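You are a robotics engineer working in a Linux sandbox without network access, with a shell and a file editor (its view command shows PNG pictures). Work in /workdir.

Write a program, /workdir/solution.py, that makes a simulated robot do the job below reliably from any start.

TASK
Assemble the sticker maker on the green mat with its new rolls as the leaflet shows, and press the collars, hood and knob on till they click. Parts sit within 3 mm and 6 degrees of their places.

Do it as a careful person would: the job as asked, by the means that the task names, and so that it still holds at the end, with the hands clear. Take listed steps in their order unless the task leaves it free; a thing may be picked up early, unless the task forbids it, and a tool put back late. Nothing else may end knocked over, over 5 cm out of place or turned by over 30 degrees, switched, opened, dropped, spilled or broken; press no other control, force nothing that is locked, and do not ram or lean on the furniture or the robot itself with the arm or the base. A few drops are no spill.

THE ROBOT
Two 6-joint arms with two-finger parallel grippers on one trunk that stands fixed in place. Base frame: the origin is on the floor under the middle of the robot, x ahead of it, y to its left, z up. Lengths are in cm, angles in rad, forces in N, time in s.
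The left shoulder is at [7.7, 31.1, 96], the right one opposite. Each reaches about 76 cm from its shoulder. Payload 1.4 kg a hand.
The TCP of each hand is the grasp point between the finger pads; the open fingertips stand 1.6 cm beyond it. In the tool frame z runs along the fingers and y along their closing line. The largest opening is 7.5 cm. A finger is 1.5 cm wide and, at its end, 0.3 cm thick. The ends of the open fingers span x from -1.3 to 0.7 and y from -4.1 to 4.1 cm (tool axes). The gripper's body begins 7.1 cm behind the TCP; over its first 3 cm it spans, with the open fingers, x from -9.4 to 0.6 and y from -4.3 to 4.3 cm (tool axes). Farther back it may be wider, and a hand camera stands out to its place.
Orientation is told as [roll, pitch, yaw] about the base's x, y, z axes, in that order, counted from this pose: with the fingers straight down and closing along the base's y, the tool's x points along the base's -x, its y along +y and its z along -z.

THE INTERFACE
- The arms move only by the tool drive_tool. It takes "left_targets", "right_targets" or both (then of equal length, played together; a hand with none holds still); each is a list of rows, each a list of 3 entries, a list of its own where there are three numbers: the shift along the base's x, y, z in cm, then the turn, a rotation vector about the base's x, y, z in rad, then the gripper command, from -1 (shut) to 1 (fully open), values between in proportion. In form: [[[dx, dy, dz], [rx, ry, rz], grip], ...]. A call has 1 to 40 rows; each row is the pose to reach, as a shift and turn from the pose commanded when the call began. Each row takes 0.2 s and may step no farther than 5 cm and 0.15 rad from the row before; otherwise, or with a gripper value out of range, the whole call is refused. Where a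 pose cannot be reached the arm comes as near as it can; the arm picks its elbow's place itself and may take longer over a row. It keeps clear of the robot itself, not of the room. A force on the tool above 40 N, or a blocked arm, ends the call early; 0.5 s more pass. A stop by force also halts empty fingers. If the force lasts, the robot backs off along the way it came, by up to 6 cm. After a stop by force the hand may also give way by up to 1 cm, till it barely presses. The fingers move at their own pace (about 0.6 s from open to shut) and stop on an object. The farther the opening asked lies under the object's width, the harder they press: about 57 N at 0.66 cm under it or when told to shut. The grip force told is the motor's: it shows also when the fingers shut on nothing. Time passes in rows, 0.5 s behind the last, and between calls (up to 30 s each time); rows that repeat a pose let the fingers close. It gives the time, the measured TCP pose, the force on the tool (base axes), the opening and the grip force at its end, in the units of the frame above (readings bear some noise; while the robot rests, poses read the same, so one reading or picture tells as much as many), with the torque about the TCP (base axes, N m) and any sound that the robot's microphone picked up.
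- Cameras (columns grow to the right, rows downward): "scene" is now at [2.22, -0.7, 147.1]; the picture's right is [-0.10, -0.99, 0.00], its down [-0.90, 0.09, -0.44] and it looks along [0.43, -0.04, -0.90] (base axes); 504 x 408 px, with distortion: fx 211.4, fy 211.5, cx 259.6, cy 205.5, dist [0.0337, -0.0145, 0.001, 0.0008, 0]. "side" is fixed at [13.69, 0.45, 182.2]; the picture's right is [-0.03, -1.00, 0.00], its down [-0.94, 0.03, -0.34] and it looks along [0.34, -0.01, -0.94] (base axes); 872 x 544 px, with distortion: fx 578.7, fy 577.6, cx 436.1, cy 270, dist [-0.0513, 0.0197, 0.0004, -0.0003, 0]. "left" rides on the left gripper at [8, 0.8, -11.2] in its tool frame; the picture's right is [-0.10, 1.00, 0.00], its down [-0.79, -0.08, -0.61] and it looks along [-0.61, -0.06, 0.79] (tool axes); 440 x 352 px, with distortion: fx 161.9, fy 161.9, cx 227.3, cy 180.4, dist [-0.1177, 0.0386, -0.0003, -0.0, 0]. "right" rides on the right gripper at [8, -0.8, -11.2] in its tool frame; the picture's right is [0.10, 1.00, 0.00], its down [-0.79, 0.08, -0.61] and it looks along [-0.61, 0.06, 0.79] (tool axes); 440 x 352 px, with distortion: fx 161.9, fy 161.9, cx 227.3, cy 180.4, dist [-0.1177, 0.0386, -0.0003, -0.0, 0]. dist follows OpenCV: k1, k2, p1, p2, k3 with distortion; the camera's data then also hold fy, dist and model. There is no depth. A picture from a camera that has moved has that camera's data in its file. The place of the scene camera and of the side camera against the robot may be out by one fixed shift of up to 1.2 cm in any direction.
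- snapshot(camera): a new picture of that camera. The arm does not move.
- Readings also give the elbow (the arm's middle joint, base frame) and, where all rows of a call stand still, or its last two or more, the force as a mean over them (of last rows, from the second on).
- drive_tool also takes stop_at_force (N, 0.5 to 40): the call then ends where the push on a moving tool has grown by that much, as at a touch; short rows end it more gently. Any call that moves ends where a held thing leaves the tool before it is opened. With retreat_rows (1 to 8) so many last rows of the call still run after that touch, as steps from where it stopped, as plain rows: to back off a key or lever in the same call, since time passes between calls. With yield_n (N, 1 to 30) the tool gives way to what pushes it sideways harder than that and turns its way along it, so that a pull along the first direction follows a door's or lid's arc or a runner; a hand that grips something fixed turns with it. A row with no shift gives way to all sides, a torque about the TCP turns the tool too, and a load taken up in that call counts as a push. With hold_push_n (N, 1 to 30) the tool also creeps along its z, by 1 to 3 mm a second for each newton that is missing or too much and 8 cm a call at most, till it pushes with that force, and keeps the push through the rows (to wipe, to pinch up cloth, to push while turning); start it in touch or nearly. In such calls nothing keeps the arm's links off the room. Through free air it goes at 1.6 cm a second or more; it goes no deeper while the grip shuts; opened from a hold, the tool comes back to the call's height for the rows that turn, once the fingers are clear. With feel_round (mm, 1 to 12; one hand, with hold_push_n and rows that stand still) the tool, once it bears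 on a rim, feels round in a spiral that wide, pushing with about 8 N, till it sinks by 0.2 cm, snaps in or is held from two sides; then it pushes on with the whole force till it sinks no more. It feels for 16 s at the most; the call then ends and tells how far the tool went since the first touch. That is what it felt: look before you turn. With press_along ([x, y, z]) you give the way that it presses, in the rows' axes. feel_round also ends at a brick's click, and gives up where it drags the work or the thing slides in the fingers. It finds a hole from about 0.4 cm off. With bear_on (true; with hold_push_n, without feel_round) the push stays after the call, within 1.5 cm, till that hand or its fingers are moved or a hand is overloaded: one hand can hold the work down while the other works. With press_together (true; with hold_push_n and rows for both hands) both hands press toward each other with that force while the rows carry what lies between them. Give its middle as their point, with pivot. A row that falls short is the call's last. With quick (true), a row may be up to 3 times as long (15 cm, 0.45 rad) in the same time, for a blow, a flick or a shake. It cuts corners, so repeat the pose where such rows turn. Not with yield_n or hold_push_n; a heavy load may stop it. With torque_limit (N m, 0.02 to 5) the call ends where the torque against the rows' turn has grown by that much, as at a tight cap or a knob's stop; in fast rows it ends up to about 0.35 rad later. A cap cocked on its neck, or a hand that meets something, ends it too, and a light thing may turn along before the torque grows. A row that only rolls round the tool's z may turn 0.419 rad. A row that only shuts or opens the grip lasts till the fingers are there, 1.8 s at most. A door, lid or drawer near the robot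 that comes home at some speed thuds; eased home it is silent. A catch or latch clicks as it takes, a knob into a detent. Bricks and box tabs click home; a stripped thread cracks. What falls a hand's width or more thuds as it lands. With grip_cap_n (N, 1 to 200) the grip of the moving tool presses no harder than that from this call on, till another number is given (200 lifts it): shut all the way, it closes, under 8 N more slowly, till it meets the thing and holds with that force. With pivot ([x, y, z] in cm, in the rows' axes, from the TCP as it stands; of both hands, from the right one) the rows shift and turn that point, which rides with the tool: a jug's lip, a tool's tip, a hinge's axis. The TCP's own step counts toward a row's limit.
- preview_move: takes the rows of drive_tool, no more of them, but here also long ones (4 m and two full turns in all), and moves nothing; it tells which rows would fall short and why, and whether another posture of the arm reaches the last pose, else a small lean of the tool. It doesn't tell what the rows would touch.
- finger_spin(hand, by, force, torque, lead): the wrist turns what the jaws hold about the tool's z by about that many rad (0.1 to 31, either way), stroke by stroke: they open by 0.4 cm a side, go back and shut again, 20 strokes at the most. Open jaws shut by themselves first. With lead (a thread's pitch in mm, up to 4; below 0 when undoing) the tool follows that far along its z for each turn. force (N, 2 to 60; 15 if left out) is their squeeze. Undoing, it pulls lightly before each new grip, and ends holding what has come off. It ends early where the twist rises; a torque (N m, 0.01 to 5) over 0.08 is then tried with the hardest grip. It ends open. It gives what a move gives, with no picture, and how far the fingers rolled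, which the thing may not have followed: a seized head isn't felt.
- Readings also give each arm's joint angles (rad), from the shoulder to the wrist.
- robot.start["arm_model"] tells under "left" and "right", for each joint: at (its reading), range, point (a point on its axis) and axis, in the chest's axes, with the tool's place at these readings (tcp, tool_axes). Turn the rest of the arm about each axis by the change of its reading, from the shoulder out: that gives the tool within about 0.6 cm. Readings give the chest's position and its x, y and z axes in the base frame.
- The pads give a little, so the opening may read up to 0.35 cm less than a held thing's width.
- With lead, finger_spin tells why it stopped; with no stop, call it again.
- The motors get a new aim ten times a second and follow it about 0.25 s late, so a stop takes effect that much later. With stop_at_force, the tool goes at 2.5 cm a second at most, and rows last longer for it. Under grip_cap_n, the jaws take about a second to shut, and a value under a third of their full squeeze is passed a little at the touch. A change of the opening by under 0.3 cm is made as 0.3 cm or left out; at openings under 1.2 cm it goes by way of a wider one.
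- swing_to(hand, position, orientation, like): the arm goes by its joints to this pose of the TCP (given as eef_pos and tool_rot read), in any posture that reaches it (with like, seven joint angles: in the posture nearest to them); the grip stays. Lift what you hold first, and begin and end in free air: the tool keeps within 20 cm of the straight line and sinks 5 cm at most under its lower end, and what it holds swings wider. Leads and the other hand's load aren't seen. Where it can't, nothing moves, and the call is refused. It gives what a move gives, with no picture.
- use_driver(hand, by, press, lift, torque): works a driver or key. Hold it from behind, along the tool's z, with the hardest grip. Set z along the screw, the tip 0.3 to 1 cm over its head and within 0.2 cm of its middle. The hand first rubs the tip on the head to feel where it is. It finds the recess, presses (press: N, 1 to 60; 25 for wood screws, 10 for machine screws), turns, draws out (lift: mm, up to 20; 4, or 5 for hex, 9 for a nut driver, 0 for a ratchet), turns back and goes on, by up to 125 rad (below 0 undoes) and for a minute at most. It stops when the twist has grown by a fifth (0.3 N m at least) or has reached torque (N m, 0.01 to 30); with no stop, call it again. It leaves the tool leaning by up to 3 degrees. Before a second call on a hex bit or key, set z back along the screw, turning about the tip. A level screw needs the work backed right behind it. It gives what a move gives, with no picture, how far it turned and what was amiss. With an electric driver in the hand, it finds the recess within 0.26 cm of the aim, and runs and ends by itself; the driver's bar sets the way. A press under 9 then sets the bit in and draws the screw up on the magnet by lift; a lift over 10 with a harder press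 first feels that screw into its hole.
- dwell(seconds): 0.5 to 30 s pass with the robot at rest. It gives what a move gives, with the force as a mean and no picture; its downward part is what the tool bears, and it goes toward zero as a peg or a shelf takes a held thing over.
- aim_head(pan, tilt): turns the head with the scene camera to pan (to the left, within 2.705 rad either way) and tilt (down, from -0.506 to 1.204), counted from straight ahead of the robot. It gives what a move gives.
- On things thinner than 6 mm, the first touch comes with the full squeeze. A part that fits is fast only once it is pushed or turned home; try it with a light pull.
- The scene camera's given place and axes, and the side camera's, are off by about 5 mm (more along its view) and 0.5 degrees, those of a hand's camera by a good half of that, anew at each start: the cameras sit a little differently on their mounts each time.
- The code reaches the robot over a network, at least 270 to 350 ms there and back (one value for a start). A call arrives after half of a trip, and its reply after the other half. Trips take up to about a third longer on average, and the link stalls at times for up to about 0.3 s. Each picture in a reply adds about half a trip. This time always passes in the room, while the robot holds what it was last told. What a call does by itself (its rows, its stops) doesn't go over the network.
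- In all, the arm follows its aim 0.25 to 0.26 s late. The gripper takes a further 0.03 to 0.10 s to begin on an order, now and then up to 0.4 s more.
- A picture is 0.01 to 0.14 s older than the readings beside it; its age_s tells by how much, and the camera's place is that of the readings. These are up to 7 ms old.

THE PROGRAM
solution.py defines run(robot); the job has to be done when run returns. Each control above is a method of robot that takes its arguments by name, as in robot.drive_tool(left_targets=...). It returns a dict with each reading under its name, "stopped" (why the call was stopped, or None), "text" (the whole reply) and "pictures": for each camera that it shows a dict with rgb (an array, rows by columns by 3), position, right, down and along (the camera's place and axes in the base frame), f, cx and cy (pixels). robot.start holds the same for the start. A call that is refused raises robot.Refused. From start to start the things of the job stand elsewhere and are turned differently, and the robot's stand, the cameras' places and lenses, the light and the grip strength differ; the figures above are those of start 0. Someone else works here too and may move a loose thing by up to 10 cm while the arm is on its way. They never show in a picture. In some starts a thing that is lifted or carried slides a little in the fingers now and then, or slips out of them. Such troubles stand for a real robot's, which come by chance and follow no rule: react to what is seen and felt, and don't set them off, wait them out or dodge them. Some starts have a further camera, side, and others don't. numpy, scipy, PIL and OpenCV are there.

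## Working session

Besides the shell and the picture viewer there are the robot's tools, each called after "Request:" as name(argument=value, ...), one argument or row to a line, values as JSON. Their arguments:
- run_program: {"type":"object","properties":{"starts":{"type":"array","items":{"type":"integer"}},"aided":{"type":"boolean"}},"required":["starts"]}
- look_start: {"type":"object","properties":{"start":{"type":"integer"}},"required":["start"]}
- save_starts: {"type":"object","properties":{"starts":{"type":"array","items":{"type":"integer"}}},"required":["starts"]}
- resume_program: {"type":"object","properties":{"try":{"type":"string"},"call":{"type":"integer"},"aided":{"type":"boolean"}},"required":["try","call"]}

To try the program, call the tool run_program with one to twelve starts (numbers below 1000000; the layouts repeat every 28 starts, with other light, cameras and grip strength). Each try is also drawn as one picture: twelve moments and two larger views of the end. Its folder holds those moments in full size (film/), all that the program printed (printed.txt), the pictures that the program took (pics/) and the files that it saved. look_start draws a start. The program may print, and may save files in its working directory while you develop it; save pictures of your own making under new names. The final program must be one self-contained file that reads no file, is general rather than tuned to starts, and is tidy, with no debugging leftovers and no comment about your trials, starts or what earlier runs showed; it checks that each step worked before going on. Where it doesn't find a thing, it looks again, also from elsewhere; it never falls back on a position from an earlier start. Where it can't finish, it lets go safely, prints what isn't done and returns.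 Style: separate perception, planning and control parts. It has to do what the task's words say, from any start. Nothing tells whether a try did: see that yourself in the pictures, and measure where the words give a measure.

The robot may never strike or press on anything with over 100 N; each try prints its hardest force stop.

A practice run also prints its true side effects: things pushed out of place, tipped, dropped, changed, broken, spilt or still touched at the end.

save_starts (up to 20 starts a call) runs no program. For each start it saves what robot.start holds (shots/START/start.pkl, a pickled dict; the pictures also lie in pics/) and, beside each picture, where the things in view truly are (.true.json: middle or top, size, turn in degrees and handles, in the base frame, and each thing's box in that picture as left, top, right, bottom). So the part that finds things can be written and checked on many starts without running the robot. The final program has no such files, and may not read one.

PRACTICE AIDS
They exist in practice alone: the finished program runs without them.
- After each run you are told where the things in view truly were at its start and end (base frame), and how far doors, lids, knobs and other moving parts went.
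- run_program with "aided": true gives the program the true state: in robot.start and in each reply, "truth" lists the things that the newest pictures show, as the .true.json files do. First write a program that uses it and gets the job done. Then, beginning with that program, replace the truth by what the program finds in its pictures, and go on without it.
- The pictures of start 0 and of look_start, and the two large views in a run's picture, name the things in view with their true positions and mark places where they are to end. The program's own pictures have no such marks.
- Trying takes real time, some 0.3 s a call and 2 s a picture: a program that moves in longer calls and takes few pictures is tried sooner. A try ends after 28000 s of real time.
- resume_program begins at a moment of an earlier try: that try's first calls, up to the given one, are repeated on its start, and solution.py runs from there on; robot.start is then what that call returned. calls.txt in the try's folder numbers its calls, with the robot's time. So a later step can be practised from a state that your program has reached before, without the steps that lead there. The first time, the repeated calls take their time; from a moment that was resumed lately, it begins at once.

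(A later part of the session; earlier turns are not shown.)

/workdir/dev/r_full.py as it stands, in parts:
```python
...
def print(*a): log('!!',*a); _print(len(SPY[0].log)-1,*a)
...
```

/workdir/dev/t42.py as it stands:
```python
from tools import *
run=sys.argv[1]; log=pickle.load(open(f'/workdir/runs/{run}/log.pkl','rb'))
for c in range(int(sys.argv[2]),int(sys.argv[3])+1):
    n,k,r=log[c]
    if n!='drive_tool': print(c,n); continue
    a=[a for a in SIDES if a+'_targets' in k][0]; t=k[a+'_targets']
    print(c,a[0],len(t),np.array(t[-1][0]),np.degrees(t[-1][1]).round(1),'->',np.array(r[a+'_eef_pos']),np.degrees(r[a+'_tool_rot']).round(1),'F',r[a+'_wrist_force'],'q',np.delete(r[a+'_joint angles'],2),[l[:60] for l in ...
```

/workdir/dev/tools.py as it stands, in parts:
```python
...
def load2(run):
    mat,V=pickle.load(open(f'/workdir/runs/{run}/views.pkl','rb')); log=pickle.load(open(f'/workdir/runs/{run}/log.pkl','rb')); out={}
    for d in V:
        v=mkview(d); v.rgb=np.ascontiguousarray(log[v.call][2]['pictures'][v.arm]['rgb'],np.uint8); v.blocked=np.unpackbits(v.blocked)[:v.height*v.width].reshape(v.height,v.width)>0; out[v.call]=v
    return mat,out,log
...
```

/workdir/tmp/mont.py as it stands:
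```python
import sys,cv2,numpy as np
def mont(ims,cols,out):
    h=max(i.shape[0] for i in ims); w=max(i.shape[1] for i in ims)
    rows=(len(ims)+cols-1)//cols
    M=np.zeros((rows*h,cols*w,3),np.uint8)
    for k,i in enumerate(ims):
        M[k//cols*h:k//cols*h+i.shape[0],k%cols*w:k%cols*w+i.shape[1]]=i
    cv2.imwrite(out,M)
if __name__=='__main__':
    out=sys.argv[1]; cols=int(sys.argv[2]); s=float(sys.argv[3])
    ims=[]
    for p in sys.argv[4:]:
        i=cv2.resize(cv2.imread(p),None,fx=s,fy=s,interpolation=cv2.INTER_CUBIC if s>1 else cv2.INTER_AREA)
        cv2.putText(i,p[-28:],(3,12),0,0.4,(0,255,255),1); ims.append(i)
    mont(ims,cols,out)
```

```bash
cd /workdir/dev; python t42.py 023_start3 377 394 | cut -c1-175; python t42.py 023_start3 579 586| cut -c1-175; python t42.py 023_start10 436 451 | cut -c1-175; python - <<'E'
from tools import *
mat,V,log=load2('023_start3')
print(log[583][2]['text'][-600:]); print(np.array([r[0]+r[1] for r in log[583][1]['right_targets']])[::2])
ims=[cv2.resize(V[c].rgb[...,::-1],None,fx=1.1,fy=1.1) for c in (580,582,585)]
mat,V,log=load2('023_start10')
ims+=[cv2.resize(V[c].rgb[...,::-1],None,fx=1.1,fy=1.1) for c in (435,448,453)]
mont(ims,3,'/workdir/tmp/a.png')
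E
```

```text
377 l 19 [ 1.46  1.82 -4.15] [ -8.2   8.4 -37.3] -> [62.32 21.03 80.63] [ -1.3 -21.5  -9. ] F [-5.1, 0.8, -0.7] q [ 0.15  1.26  0.54  0.97  1.55 -0.01] [] 
378 snapshot
379 dwell
380 snapshot
381 l 3 [ 0.28  0.28 -1.88] [-0.1  1.1 -0.7] -> [60.86 21.48 76.05] [ -1.8 -15.5  -9.7] F [1.6, -0.2, -0.7] q [ 0.14  1.43  0.36  1.09  1.53 -0.02] [] 
382 snapshot
383 dwell
384 snapshot
385 l 5 [ 1.55 -0.06  0.95] [-0.2 -2.5  0.6] -> [63.28 21.1  79.33] [ -1.6 -21.9  -9.7] F [-0.9, 0.2, 0.3] q [ 0.14  1.4   0.29  1.06  1.53 -0.02] [] 
386 l 5 [ 0.29  0.13 -1.84] [0.3 1.1 0.6] -> [61.59 21.5  76.69] [ -1.8 -17.2  -9.3] F [-1.5, 0.0, 1.3] q [ 0.14  1.44  0.3   1.1   1.53 -0.02] [] 
387 l 5 [ 1.97 -0.27 -0.39] [-0.3 -3.5  0.2] -> [63.86 21.21 77.22] [ -1.5 -22.6  -9.2] F [-0.2, 0.0, 0.6] q [ 0.14  1.46  0.27  1.02  1.54 -0.02] [] 
388 l 4 [-0.3   0.02 -0.92] [0.3 1.9 0. ] -> [62.63 21.53 75.55] [ -1.6 -19.3  -9.1] F [1.0, -0.3, -0.5] q [ 0.14  1.49  0.27  1.05  1.54 -0.02] [] 
389 l 4 [ 0.93 -0.3   0.75] [-0.1 -1.4 -0. ] -> [62.93 21.34 75.81] [ -1.4 -20.2  -9.3] F [-0.6, 0.2, 0.2] q [ 0.14  1.47  0.3   1.03  1.54 -0.02] [] 
390 snapshot
391 dwell
392 snapshot
393 l 5 [-1.84  0.05  0.15] [-0.5 -0.4  0.3] -> [63.42 21.18 79.18] [ -1.6 -27.2  -9. ] F [-4.4, 0.8, 2.4] q [ 0.14  1.16  0.82  0.69  1.54 -0.01] [] 
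394 l 7 [-2.22  0.18 -3.06] [0.8 6.4 0.2] -> [60.47 21.53 76.25] [ -1.9 -18.1  -8.6] F [0.2, -0.3, 6.9] q [ 0.14  1.24  0.74  0.85  1.54 -0.01] [] 
579 r 1 [0. 0. 0.] [0. 0. 0.] -> [ 51.24 -21.64  82.02] [  1.9 -46.3  89.1] F [-1.2, -1.0, 0.9] q [-0.01  0.88  1.28  1.02  0.76 -1.6 ] [] 
580 snapshot
581 r 4 [0.01 0.07 2.5 ] [-0.  0.  0.] -> [ 50.79 -21.67  83.26] [  4.3 -46.1  87.4] F [0.4, 0.1, -3.2] q [-0.01  0.87  1.25  1.09  0.77 -1.6 ] [] 
582 snapshot
583 r 38 [-3.28 28.86  4.42] [ -12.5   -3.3 -103.8] -> [48.77 -6.26 92.88] [ -7.7 -10.1  31.5] F [-1.4, -0.9, -1.8] q [0.55 1.11 0.33 1.53 1.71 0.  ] [] 
584 r 21 [-1.29 13.59 -5.13] [  4.7 -31.5 -38.5] -> [47.69  7.09 88.58] [-10.1 -42.6  -7.5] F [-0.7, -0.5, 1.1] q [0.87 1.23 0.36 1.28 2.29 0.97] [] 
585 snapshot
586 r 3 [ 0.   -0.01  0.99] [-0. -0.  0.] -> [47.69  7.09 88.58] [-10.1 -42.6  -7.5] F [0.3, 0.2, 0.0] q [0.87 1.23 0.36 1.28 2.29 0.97] [] 
436 r 3 [ 0.01 -0.01  1.  ] [-0. -0. -0.] -> [49.16  0.9  87.56] [  2.2 -21.8  37.2] F [-0.5, -0.1, -0.7] q [ 0.61  0.93  0.9   0.94  1.52 -0.04] [] 
437 r 15 [ 0.09 -2.87  1.79] [  0.2   2.  -52.3] -> [49.14 -1.71 89.18] [  3.  -19.7 -15. ] F [0.2, 0.1, -0.8] q [0.59 0.91 0.86 1.11 1.79 0.81] [] 
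438 snapshot
439 r 12 [ 0.82 -3.01  0.37] [-1.1  2.7 39.8] -> [50.01 -4.83 89.35] [  1.5 -16.8  24.7] F [0.0, 1.0, -0.4] q [0.51 0.9  0.86 1.09 1.57 0.08] [] 
440 snapshot
441 r 12 [ 1.36 -2.07  0.18] [ 0.1 -0.9 40.6] -> [51.42 -6.89 90.09] [  0.7 -18.   65.3] F [0.8, 0.0, -0.1] q [ 0.46  0.96  0.73  1.22  1.36 -0.66] [] 
442 snapshot
443 r 20 [-2.05  4.79 -0.77] [  2.8  -1.  -79.9] -> [49.27 -2.23 88.8 ] [  3.  -19.6 -14.9] F [0.1, 1.3, -0.6] q [0.58 0.9  0.89 1.08 1.78 0.8 ] [] 
444 snapshot
445 r 12 [ 0.66 -2.45  0.75] [-1.2  2.6 39.7] -> [49.94 -4.58 89.94] [  1.7 -17.3  25. ] F [0.2, -0.9, -0.7] q [0.52 0.9  0.85 1.09 1.56 0.07] [] 
446 snapshot
447 r 12 [ 1.43 -2.31 -0.43] [-0.4 -0.7 40.2] -> [51.6  -6.78 89.58] [  1.  -17.4  65.3] F [-0.5, 0.1, 0.1] q [ 0.46  0.99  0.68  1.24  1.37 -0.66] [] 
448 snapshot
449 r 14 [ -0.24   0.59 -10.79] [  3.9  -2.  -16.7] -> [51.52 -6.11 85.15] [  1.1 -24.5  48.7] F [-7.3, -4.0, 21.1] q [ 0.46  0.82  1.19  0.74  1.39 -0.36] [] 
450 r 13 [-0.27 -0.02 -6.32] [-1.8  2.3 -0.1] -> [50.91 -6.55 84.28] [  2.1 -20.4  46.7] F [0.6, 0.1, 0.6] q [ 0.46  0.87  1.12  0.83  1.41 -0.34] [] stopped in row 13 (right 
451 r 3 [ 0.01 -0.01  1.  ] [ 0. -0. -0.] -> [51.51 -6.27 84.48] [  1.5 -21.8  46.9] F [-0.7, -0.3, 0.7] q [ 0.46  0.87  1.12  0.8   1.41 -0.34] [] 
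ol_rot: [-0.135, -0.176, 0.55]
right_wrist_force: [-1.4, -0.9, -1.8]
right_ft_torque: [0.02, 0.04, 0.03]
right_grip_width: 1.34
right_finger_force: 52.7
right_joint angles: [0.552, 1.107, 0.0, 0.326, 1.532, 1.707, 0.003]
right_elbow: [27.8, -16.59, 107.8]
right hand out of reach, approached as far as the arm can: row 23 (row 23: joint 4 at its end (1 is at the shoulder); short by 0.9 cm and 0.052 rad)
right joints allow a turn about the tool's z of: [2.094, -2.094]
chest position: [-0.0, -0.01, 96.0]
chest axes: [[1.0, 0.0, 0.0], [0.0, 1.0, 0.0], [0.0, 0.0, 1.0]]
head pan, tilt: [0.049, 1.061]
[[ 0.26  0.07  0.72 -0.   -0.    0.  ]
 [ 1.4   0.51  5.25 -0.   -0.03  0.  ]
 [ 1.79  1.06 10.87 -0.   -0.05  0.  ]
 [ 1.58  1.33 13.6  -0.   -0.07  0.  ]
 [ 1.46  1.59 13.35 -0.03 -0.04 -0.01]
 [ 1.14  2.35 12.72 -0.09  0.02 -0.06]
 [ 0.66  3.53 11.89 -0.19  0.09 -0.13]
 [ 0.09  5.15 11.06 -0.32  0.17 -0.25]
 [-0.52  7.25 10.35 -0.46  0.22 -0.42]
 [-1.13  9.87  9.8  -0.57  0.24 -0.63]
 [-1.72 12.91  9.39 -0.64  0.21 -0.87]
 [-2.29 16.17  9.09 -0.65  0.15 -1.11]
 [-2.82 19.39  8.93 -0.59  0.09 -1.34]
 [-3.31 22.31  8.94 -0.49  0.03 -1.53]
 [-3.75 24.72  9.09 -0.38 -0.02 -1.67]
 [-4.09 26.47  9.29 -0.28 -0.05 -1.76]
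 [-4.3  27.41  9.44 -0.23 -0.06 -1.81]
 [-4.14 27.77  8.69 -0.22 -0.06 -1.81]
 [-3.42 28.68  5.22 -0.22 -0.06 -1.81]]
```

View /workdir/tmp/a.png

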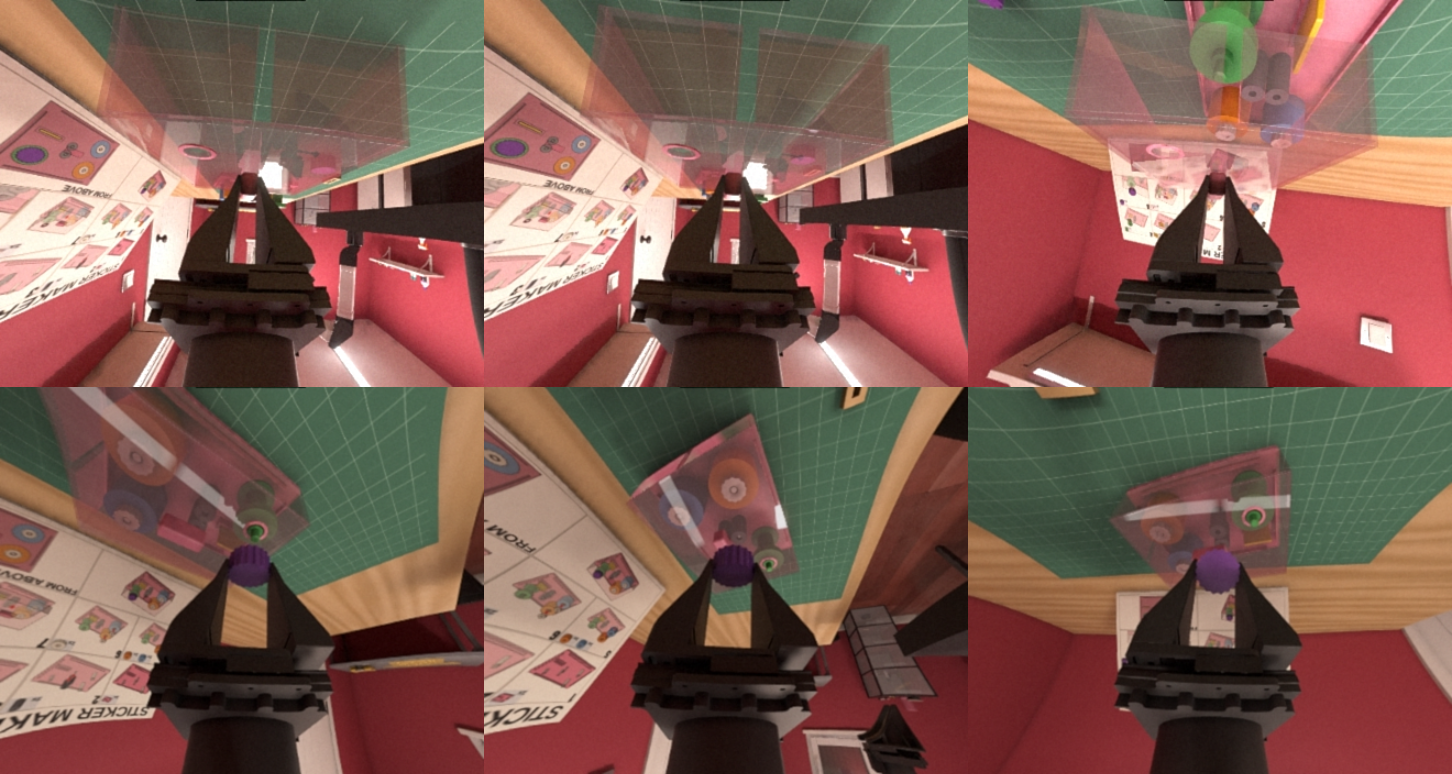

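```bash
cd /workdir; wc -l src/*.py; cat src/00_head.py src/10_geometry.py src/20_camera.py
```

```text
   15 src/00_head.py
  162 src/10_geometry.py
  301 src/20_camera.py
  200 src/30_shapes.py
  332 src/40_finding.py
  305 src/50_planning.py
  224 src/60_arm.py
  484 src/70_skills.py
 2023 total
"""Assembles the sticker maker on the green mat, in the order of its leaflet.

Lengths are in cm and angles in rad. The world frame is the mat's: its origin is the middle of
the mat's top, x points away from the robot, y to the robot's left and z up. The mat's printed
grid tells where a hand's camera truly is, which the readings of the soft arms do not.
"""
from collections import namedtuple
from copy import copy
from functools import lru_cache
from itertools import product

import cv2
import numpy as np
from scipy.spatial.transform import Rotation


# =============================================================================================
# Geometry
# =============================================================================================

UP = np.array([0., 0., 1.])
FINGERS_DOWN = np.diag([-1., 1., -1.])


def rotation(vector):
    return Rotation.from_rotvec(np.array(vector, float)).as_matrix()


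def rotvec(matrix):
    return Rotation.from_matrix(matrix).as_rotvec()


def about(axis, angle):
    """Rotation matrix (or a stack of them) about the x, y or z axis, given as 0, 1 or 2."""
    angle = np.asarray(angle, float)
    i, j = (axis + 1) % 3, (axis + 2) % 3
    out = np.zeros(angle.shape + (3, 3))
    out[..., axis, axis] = 1
    out[..., i, i] = out[..., j, j] = np.cos(angle)
    out[..., j, i] = np.sin(angle)
    out[..., i, j] = -np.sin(angle)
    return out


def pose(turn=np.eye(3), place=(0, 0, 0)):
    turn, place = np.asarray(turn, float), np.asarray(place, float)
    out = np.zeros(np.broadcast_shapes(turn.shape[:-2], place.shape[:-1]) + (4, 4))
    out[..., :3, :3], out[..., :3, 3], out[..., 3, 3] = turn, place, 1
    return out


def flat_pose(x, y, z=0., yaw=0.):
    return pose(about(2, yaw), (x, y, z))


def inverse(frame):
    turn = np.swapaxes(frame[..., :3, :3], -1, -2)
    return pose(turn, -(turn @ frame[..., :3, 3:])[..., 0])


def apply(frame, points):
    """The points moved by a pose, or by each of a stack of poses."""
    points = np.asarray(points, float)
    place = frame[..., None, :3, 3] if points.ndim > 1 else frame[..., :3, 3]
    return points @ np.swapaxes(frame[..., :3, :3], -1, -2) + place


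def shifted(frame, shift):
    return pose(frame[..., :3, :3], frame[..., :3, 3] + shift)


def twisted(frame, twist):
    """The frame moved by a shift and a turn about its own origin, both along the outer axes."""
    return pose(rotation(twist[3:]) @ frame[:3, :3], frame[:3, 3] + twist[:3])


def twist_between(start, goal):
    return np.r_[goal[:3, 3] - start[:3, 3], rotvec(goal[:3, :3] @ start[:3, :3].T)]


def length(vectors):
    return np.linalg.norm(vectors, axis=-1)


def unit(vectors):
    return vectors / np.maximum(length(vectors), 1e-9)[..., None]


def turn_onto(start, goal):
    """The least rotation that takes one direction onto another."""
    axis = np.cross(start, goal)
    return rotation(unit(axis) * np.arctan2(length(axis), np.dot(start, goal)))


def tilt_of(frame):
    return np.arccos(np.clip(frame[..., 2, 2], -1, 1))


def yaw_of(frame):
    return np.arctan2(frame[..., 1, 0], frame[..., 0, 0])


def wrapped(angle, period=2 * np.pi):
    return (angle + period / 2) % period - period / 2


def tool_turn(yaw, pitch=0., roll=0.):
    """Tool axes. With pitch the fingers point ahead along the yaw; roll tips the closing line."""
    return about(2, yaw) @ about(1, -np.asarray(pitch)) @ about(0, roll) @ FINGERS_DOWN


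# ---- The arm's links, in the robot's base frame ----

SIDES = {'left': 1, 'right': -1}
JOINT_LOW = np.array([-2.583, -1.536, 0.24, -1.536, 0.035, -2.059])
JOINT_HIGH = np.array([3.019, 2.059, 3.054, 1.536, 3.107, 2.059])
SHOULDER_OUT, UPPER_ARM, WRIST_DROP = 2., 26.4, 7.4
FOREARM = np.array([24.5, 0., 6.])
WRIST_TO_TCP = np.array([-4.4, 0., -16.63])
TRUNK_FRONT, TRUNK_TOP = 15.9, 85.5  # the edge of the plate that carries the arms


def shoulder(side):
    return np.array([6., 30. * side, 96.])


def forward(q, side):
    """The tool's pose for six joint angles (or a stack of them)."""
    q = np.moveaxis(np.asarray(q, float), -1, 0)
    turn = about(2, -side * q[0])
    place = shoulder(side) + turn[..., 0] * SHOULDER_OUT
    turn = turn @ about(1, q[1])
    place = place + turn[..., 2] * UPPER_ARM
    turn = turn @ about(1, q[2] - np.pi / 2)
    place = place + turn @ FOREARM
    turn = turn @ about(1, q[3] - np.pi / 2)
    place = place - turn[..., 2] * WRIST_DROP
    turn = turn @ about(0, side * (q[4] - np.pi / 2)) @ about(2, side * q[5])
    return pose(turn @ FINGERS_DOWN, place + turn @ WRIST_TO_TCP)


def joints_for(tool, side):
    """Joint angles for a tool pose (or a stack); out of reach, the elbow is beyond its limit."""
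    turn = tool[..., :3, :3] @ FINGERS_DOWN
    wrist = tool[..., :3, 3] - turn @ WRIST_TO_TCP - shoulder(side)
    bearing = np.arctan2(wrist[..., 1], wrist[..., 0])
    local = about(2, -bearing) @ turn
    lean = np.arctan2(local[..., 0, 2], local[..., 2, 2])
    swing = -np.arcsin(np.clip(local[..., 1, 2], -1, 1))
    spin = np.arctan2(local[..., 1, 0], local[..., 1, 1])
    out = np.hypot(wrist[..., 0], wrist[..., 1]) - SHOULDER_OUT + WRIST_DROP * np.sin(lean)
    up = wrist[..., 2] + WRIST_DROP * np.cos(lean)
    fore = length(FOREARM)
    cosine = (out ** 2 + up ** 2 - UPPER_ARM ** 2 - fore ** 2) / (2 * UPPER_ARM * fore)
    bend = np.arccos(np.clip(cosine, -1, 1))
    lift = np.arctan2(out, up) - np.arctan2(fore * np.sin(bend), UPPER_ARM + fore * np.cos(bend))
    elbow = bend + np.arctan2(FOREARM[2], FOREARM[0])
    return np.stack([-side * bearing, lift, elbow - np.maximum(cosine - 1, 0),
                     lean - lift - elbow + np.pi, side * swing + np.pi / 2, side * spin], -1)


def joint_margin(q):
    """How far the joints are from their limits; a nearly straight elbow counts for less."""
    room = np.minimum(q - JOINT_LOW, JOINT_HIGH - q)
    room[..., 2] *= 0.3
    return room.min(-1)


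def within_limits(q):
    return np.clip(q, JOINT_LOW + [.04, .04, .1, .04, .04, .04], JOINT_HIGH - .04)


def jacobian(q, side):
    here, moved = forward(q, side), forward(q + 1e-5 * np.eye(6), side)
    turns = rotvec(moved[:, :3, :3] @ here[:3, :3].T)
    return np.c_[moved[:, :3, 3] - here[:3, 3], turns].T / 1e-5


# =============================================================================================
# Perception: cameras
# =============================================================================================

MAT_HALF = np.array([16., 33.])
MAT_THICKNESS = 0.9
MAT_HEIGHT = 74.9
GRID_STEP = 2.
GRID_ORIGIN = np.array([0., 1.])
FULL_OPENING = 7.5

# A finger's outline as its own camera sees it (tool frame, y outward from the pad).
FINGER_BACK = np.array([[.72, .243, 1.22], [.69, .435, .32], [.66, .596, -.48],
                        [.66, .746, -1.28], [.66, 1.298, -2.58], [.64, 1.865, -3.88]])
FINGER_SLANT = np.array([[-.726, .012, 1.12], [-1.663, .016, .12], [-2.685, .079, -1.08],
                         [-3.642, .153, -2.08], [-4.575, .225, -3.08]])
FINGER_TIP = np.array([.564, .13, 1.6])
# Cross sections of a finger: z, least x, greatest x, thickness.
FINGER_SECTIONS = np.array([[1.6, -.45, .6, .2], [.3, -1.5, .7, .45], [-1.3, -2.9, .7, .78],
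                            [-3.1, -4.7, .7, 1.6], [-4.3, -7., .7, 2.1], [-5., -9.5, .7, 2.4],
                            [-6.6, -9.7, .8, 2.6]])


def sample(image, uv):
    """Bilinear samples of a float image."""
    x = np.clip(uv[..., 0], 0, image.shape[1] - 1.001)
    y = np.clip(uv[..., 1], 0, image.shape[0] - 1.001)
    i, j = y.astype(int), x.astype(int)
    a, b = y - i, x - j
    if image.ndim == 3:
        a, b = a[..., None], b[..., None]
    return ((image[i, j] * (1 - b) + image[i, j + 1] * b) * (1 - a)
            + (image[i + 1, j] * (1 - b) + image[i + 1, j + 1] * b) * a)


def profiles(image, uv, normals, reach):
    """The image's change along each normal, at half-pixel offsets up to the reach."""
    offsets = np.arange(-reach - 1, reach + 1.01, .5)
    line = uv[:, None] + normals[:, None] * offsets[:, None]
    along = .6 * (normals[:, ::-1] * [1, -1])[:, None]
    values = (sample(image, line - along) + sample(image, line) + sample(image, line + along)) / 3
    return offsets[1:-1], values[:, 2:] - values[:, :-2]


def best_peaks(offsets, strength, preference=1.):
    """Sub-pixel place and height of the best local maximum in each row."""
    middle = strength[:, 1:-1]
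    is_peak = (middle >= strength[:, :-2]) & (middle > strength[:, 2:]) & (middle > 0)
    k = np.argmax(middle * is_peak * preference, 1) + 1
    rows = np.arange(len(k))
    a, b, c = strength[rows, k - 1], strength[rows, k], strength[rows, k + 1]
    fine = np.clip(.25 * (a - c) / np.minimum(a - 2 * b + c, -1e-6), -.5, .5)
    return offsets[k] + fine, b * is_peak.any(1)


class View:
    """A picture, its lens and the pose of its camera."""

    def __init__(self, picture):
        self.rgb = np.ascontiguousarray(picture['rgb'], np.uint8)
        self.height, self.width = self.rgb.shape[:2]
        self.focal = np.array([picture['f'], picture.get('fy', picture['f'])], float)
        self.centre = np.array([picture['cx'], picture['cy']], float)
        self.dist = np.array(picture.get('dist', np.zeros(5)), float)
        u, _, v = np.linalg.svd(np.array([picture[k] for k in ('right', 'down', 'along')]).T)
        self.told = pose(u @ v, picture['position'])
        self.frame = self.told
        self.blocked = np.zeros((self.height, self.width), bool)
        self.on_grid = False

    @property
    def eye(self):
        return self.frame[:3, 3]

    def project(self, points, frame=None):
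        frame = self.frame if frame is None else frame
        local = (points - frame[:3, 3]) @ frame[:3, :3]
        depth = np.maximum(local[..., 2], 1e-2)
        x, y = local[..., 0] / depth, local[..., 1] / depth
        r2 = np.minimum(x * x + y * y, 6.)
        k1, k2, p1, p2, k3 = self.dist
        gain = 1 + r2 * (k1 + r2 * (k2 + r2 * k3))
        bent = np.stack([x * gain + 2 * p1 * x * y + p2 * (r2 + 2 * x * x),
                         y * gain + p1 * (r2 + 2 * y * y) + 2 * p2 * x * y], -1)
        return bent * self.focal + self.centre

    def rays(self, uv):
        """Directions of pixels in the camera's own frame."""
        lens = np.array([[self.focal[0], 0, self.centre[0]], [0, self.focal[1], self.centre[1]],
                         [0, 0, 1]])
        flat = cv2.undistortPointsIter(np.asarray(uv, float).reshape(-1, 1, 2), lens, self.dist,
                                       None, None, (3, 30, 1e-7))[:, 0]
        return np.c_[flat, np.ones(len(flat))]

    def on_plane(self, uv, z):
        rays = self.rays(uv) @ self.frame[:3, :3].T
        return self.eye + rays * ((z - self.eye[2]) / np.minimum(rays[:, 2], -1e-3))[:, None]

    def shows(self, uv, border=4):
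        """Which pixels lie in the picture and are not covered by the hand."""
        inside = (uv >= border).all(-1) & (uv < [self.width - border, self.height - border]).all(-1)
        spots = np.where(inside[..., None], uv + .5, 0).astype(int)
        return inside & ~self.blocked[spots[..., 1], spots[..., 0]]

    def block_hand(self, mount, opening):
        """Marks the pixels that the camera's own gripper covers."""
        mask = np.zeros(self.blocked.shape, np.uint8)
        solids = [[(x, y, z) for x in (-9., .9) for y in (-4.3, 0, 4.3) for z in (-6.5, -8.5)]]
        for sign in (-1, 1):
            for pair in zip(FINGER_SECTIONS[:-1], FINGER_SECTIONS[1:]):
                solids.append([(x, sign * (opening / 2 + y), z) for z, low, high, thick in pair
                               for x in (low, high) for y in (0, thick)])
        for solid in solids:
            uv = np.clip(self.project(np.array(solid), mount), -2000, 2000)
            cv2.fillConvexPoly(mask, cv2.convexHull(np.round(uv).astype(np.int32)), 1)
        mask[int(self.project(np.array([1., 0, -7.5]), mount)[1]):, 80:-80] = 1
        self.blocked = cv2.dilate(mask, np.ones((3, 3), np.uint8)) > 0

    def block_trunk(self):
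        """Marks the pixels that the robot's trunk covers."""
        rows, columns = np.mgrid[0:self.height:4, 0:self.width:4]
        rays = self.rays(np.c_[columns.ravel(), rows.ravel()]) @ self.told[:3, :3].T
        x, _, z = self.told[:3, 3]
        crossing = x + rays[:, 0] * min(TRUNK_TOP - z, 0) / np.minimum(rays[:, 2], -1e-3)
        hidden = (crossing < TRUNK_FRONT + .8).reshape(rows.shape)
        self.blocked |= hidden.repeat(4, 0).repeat(4, 1)[:self.height, :self.width]


def finger_outline(opening):
    """Points on both fingers' outlines, with the outline's direction and its outward side."""
    rows = [np.r_[FINGER_TIP, 0, 1, 0, 0, 0, 1]] * 3
    for line, outward in ((FINGER_BACK, 1), (FINGER_SLANT, -1)):
        for a, b in zip(line[:-1], line[1:]):
            rows += [np.r_[a + (b - a) * t, b - a, 0, outward, 0] for t in (.17, .5, .83)]
    rows = np.array(rows).reshape(-1, 3, 3)
    rows[:, 0, 1] += opening / 2
    return np.swapaxes(np.r_[rows, rows * [1, -1, 1]], 0, 1)


def fit_mount(told, views, opening):
    """The camera's true pose on its gripper, from the dark outline of the open fingers."""
    points, tangents, outward = finger_outline(opening)
    images = [np.log(view.rgb.astype(np.float32).mean(2) + 40) for view in views]
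    lens, prior, twist = views[0], np.diag([10.] * 3 + [4e4] * 3), np.zeros(6)
    for reach in (12, 9, 6, 4, 3, 2, 2, 2):
        mount = twisted(told, twist)
        uv = lens.project(points, mount)
        normals = unit(lens.project(points + .01 * tangents, mount) - uv)[:, ::-1] * [1, -1]
        normals *= np.sign(((lens.project(points + .01 * outward, mount) - uv) * normals).sum(1))[:, None]
        slopes = [profiles(image, uv, normals, reach) for image in images]
        miss, height = best_peaks(slopes[0][0], np.mean([slope for _, slope in slopes], 0))
        jac = np.array([((lens.project(points, twisted(told, twist + 1e-5 * e)) - uv) * normals).sum(1)
                        for e in np.eye(6)]).T / 1e-5
        weight = 10 * np.clip(height / .15, 0, 1) / (1 + (miss / (.3 * reach)) ** 2)
        twist += np.linalg.solve(jac.T @ (jac * weight[:, None]) + prior,
                                 jac.T @ (weight * miss) - prior @ twist)
    return twisted(told, twist), np.median(abs(miss))


# ---- The mat and its grid ----

def mat_and_wood(rgb):
    """Masks of the mat's green and of the table's wood."""
    r, g, b = np.moveaxis(rgb.astype(np.float32) + 4, -1, 0)
    green = (g > 1.12 * r) & (g > 1.03 * b) & (b > .88 * r) & (b > .66 * g)
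    wood = (r > 1.15 * g) & (r < 1.65 * g) & (g > 1.15 * b) & (g < 1.7 * b) & (r > 70)
    return green, wood


def find_mat(view):
    """The mat's pose in the robot's base frame and how green it is, from an overview picture."""
    cell = .25
    xs, ys = np.arange(0, 100, cell), np.arange(-80, 80, cell)
    cells = np.stack(np.meshgrid(xs, ys, [MAT_HEIGHT], indexing='ij'), -1)[:, :, 0]
    green, wood = mat_and_wood(cv2.medianBlur(view.rgb, 3))
    evidence = green.astype(np.float32) - wood
    inner, outer = (tuple(int(2 * (half + rim) / cell) + 1 for half in MAT_HALF[::-1]) for rim in (0, 2))
    best = None
    for yaw in np.radians(np.arange(-12, 12.1, .5)):
        uv = view.project(cells @ about(2, yaw).T, view.told).astype(np.float32)
        flat = cv2.remap(evidence, uv[..., 0], uv[..., 1], cv2.INTER_LINEAR)
        inside = cv2.boxFilter(flat, -1, inner, normalize=False, borderType=cv2.BORDER_CONSTANT)
        score = 2 * inside - cv2.boxFilter(flat, -1, outer, normalize=False, borderType=cv2.BORDER_CONSTANT)
        at = np.unravel_index(np.argmax(score), score.shape)
        if best is None or score[at] > best[0]:
            best = score[at], pose(about(2, yaw), about(2, yaw) @ cells[at]), inside[at] / np.prod(inner)
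    return best[1:]


def grid_ridges(view):
    """Sub-pixel points on the mat's pale lines, with each line's normal and strength."""
    green = mat_and_wood(cv2.medianBlur(view.rgb, 7))[0] & ~view.blocked
    green = cv2.erode(green.astype(np.uint8), np.ones((5, 5), np.uint8), borderValue=0) > 0
    light = cv2.GaussianBlur(np.log(view.rgb.astype(np.float32).mean(2) + 10), (0, 0), .9)
    gx, gy = (cv2.Sobel(light, cv2.CV_32F, i, 1 - i, ksize=1) / 2 for i in (1, 0))
    xx, yy = (cv2.Sobel(light, cv2.CV_32F, i, 2 - i, ksize=1) for i in (2, 0))
    xy = cv2.Sobel(light, cv2.CV_32F, 1, 1, ksize=3) / 4
    angle = .5 * np.arctan2(cv2.GaussianBlur(-2 * xy, (0, 0), 1.5), cv2.GaussianBlur(yy - xx, (0, 0), 1.5))
    nx, ny = np.cos(angle), np.sin(angle)
    bend = xx * nx * nx + 2 * xy * nx * ny + yy * ny * ny
    offset = -(gx * nx + gy * ny) / np.minimum(bend, -1e-6)
    sharpest = (xx + yy) / 2 - np.hypot((xx - yy) / 2, xy)
    ridge = green & (bend < -.02) & (bend < .8 * sharpest) & (abs(offset) * np.maximum(abs(nx), abs(ny)) < .55)
    rows, columns = np.nonzero(ridge)
    normals = np.c_[nx[ridge], ny[ridge]]
    return np.c_[columns, rows] + normals * offset[ridge][:, None], normals, -bend[ridge]


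GridFit = namedtuple('GridFit', 'frame share count spread')


def lock_on_grid(frame, focal, rays, planes, weight, height_doubt):
    """Fits a camera pose to the grid's lines, starting with those in the thick of the view."""
    turn, eye, every = frame[:3, :3].copy(), frame[:3, 3].copy(), np.arange(len(rays))
    normal = planes @ turn.T
    along = (abs(normal[:, 1]) < abs(normal[:, 0])).astype(int)
    across = 1 - along
    out = rays @ turn.T
    usable = (out[:, 2] < -.25 * length(out)) & (abs(normal[every, along]) < .25)
    if usable.sum() < 40:
        return GridFit(frame, 0., 0, np.full(6, 9.))
    slope = out[:, :2] / np.maximum(-out[:, 2:], 1e-3)
    vote = weight * usable / (1 + (slope ** 2).sum(1))
    seed = slope[np.argmin(length(slope - np.average(slope, 0, vote)) + 1e3 * ~usable)]
    far = length(slope - seed) * eye[2]
    vote = vote * np.exp(-(far / 6) ** 2)
    heights = eye[2] + np.arange(-height_doubt, height_doubt, .1)
    waves = np.stack([np.exp(2j * np.pi / GRID_STEP * np.outer(heights, slope[across == k, k]))
                      @ vote[across == k] for k in (0, 1)], 1)
    best = np.argmax(abs(waves).sum(1))
    eye[2] = heights[best]
    eye[:2] += wrapped(GRID_ORIGIN - np.angle(waves[best]) * GRID_STEP / (2 * np.pi) - eye[:2], GRID_STEP)
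    direction, prior, total = np.eye(3)[along], np.diag([0, 0, 1., 300, 300, 300]), np.zeros(6)
    for scale, radius in ((3, 5), (2, 6), (1.5, 8), (1, 11), (1, 15), (1, 22), (.7, 40), (.5, 99), (.4, 99), (.4, 99)):
        out = rays @ turn.T
        hit = (eye - out * (eye[2] / np.minimum(out[:, 2], -1e-3))[:, None])[every, across]
        line = np.zeros(rays.shape)
        line[every, across] = hit - wrapped(hit - GRID_ORIGIN[across], GRID_STEP)
        plane = np.cross(line - eye, direction)
        size = length(plane)[:, None]
        miss = (plane / size * out).sum(1) * focal
        jac = np.c_[np.cross(out, direction), np.cross(out, plane)] / size * focal
        trust = weight * usable * (far < radius) / (1 + (miss / scale) ** 2) ** 2
        information = jac.T @ (jac * trust[:, None]) + 1e-3 * np.eye(6)
        step = np.linalg.solve(information + prior, -jac.T @ (trust * miss) - prior @ total)
        total += step
        eye, turn = eye + step[:3], rotation(step[3:]) @ turn
    count = int(((abs(miss) < .7) & usable).sum())
    return GridFit(pose(turn, eye), count / usable.sum(), count, .3 * np.sqrt(np.diag(np.linalg.inv(information))))


def cell_costs(view, frame, shifts):
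    """How badly the mat's edges in the picture go with each shift of the camera by whole cells."""
    rows, columns = (a.ravel() for a in np.mgrid[2:view.height:4, 2:view.width:4])
    green, wood = (mask[rows, columns] for mask in mat_and_wood(cv2.medianBlur(view.rgb, 3)))
    out = view.rays(np.c_[columns, rows]) @ frame[:3, :3].T
    steep = (out[:, 2] < -.25 * length(out)) & ~view.blocked[rows, columns]
    hits = frame[:2, 3] - out[:, :2] * (frame[2, 3] / np.minimum(out[:, 2:], -1e-3))
    beyond = (abs(hits + shifts[:, None]) - MAT_HALF).max(-1)
    wrong = green & (beyond > .5) & (beyond < 5) | wood & (beyond < -.5) & (beyond > -5)
    return .3 * (wrong & steep).sum(1)


def register_on_grid(view, doubt):
    """The camera's pose from the grid, given a guess in view.frame that is off by about doubt.

    Returns the fit and by how much its grid cell beats the next best one, or None.
    """
    uv, normals, strength = grid_ridges(view)
    if len(uv) < 80:
        return None
    rays = view.rays(uv)
    planes = unit(np.cross(rays, view.rays(uv + normals[:, ::-1] * [1, -1])))
    weight = np.minimum(strength, .1) * 10
    guess = turn = view.frame[:3, :3]
    for scale in (.2, .12, .08, .06, .05, .05):
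        normal = planes @ turn.T
        direction = np.eye(3)[(abs(normal[:, 1]) < abs(normal[:, 0])).astype(int)]
        miss, jac = (normal * direction).sum(1), np.cross(normal, direction)
        trust = weight / (1 + (miss / scale) ** 2) ** 2
        turn = rotation(np.linalg.solve(jac.T @ (jac * trust[:, None]) + .01 * np.eye(3), -jac.T @ (trust * miss))) @ turn
    lever = np.array([0, 0, 12.])
    anchor = apply(view.frame, lever)
    starts = [turn, guess] + [about(axis, angle) @ turn for axis in (0, 1) for angle in (-.04, .04)]
    best = None
    for start in starts:
        fit = lock_on_grid(pose(start, anchor - start @ lever), view.focal[0], rays, planes, weight,
                           min(.5 + 2 * doubt, 3.))
        if best is None or fit.share > best.share:
            best = fit
        if best.share > .88:
            break
    if best.share < .7 or best.count < 70:
        return None
    off = apply(best.frame, lever)[:2] - anchor[:2]
    shifts = GRID_STEP * (np.mgrid[-2:3, -2:3].reshape(2, -1).T - np.round(off / GRID_STEP))
    costs = cell_costs(view, best.frame, shifts) + .5 * (length(off + shifts) / doubt) ** 2
    first, second = np.argsort(costs)[:2]
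    return best._replace(frame=shifted(best.frame, np.r_[shifts[first], 0])), costs[second] - costs[first]
```

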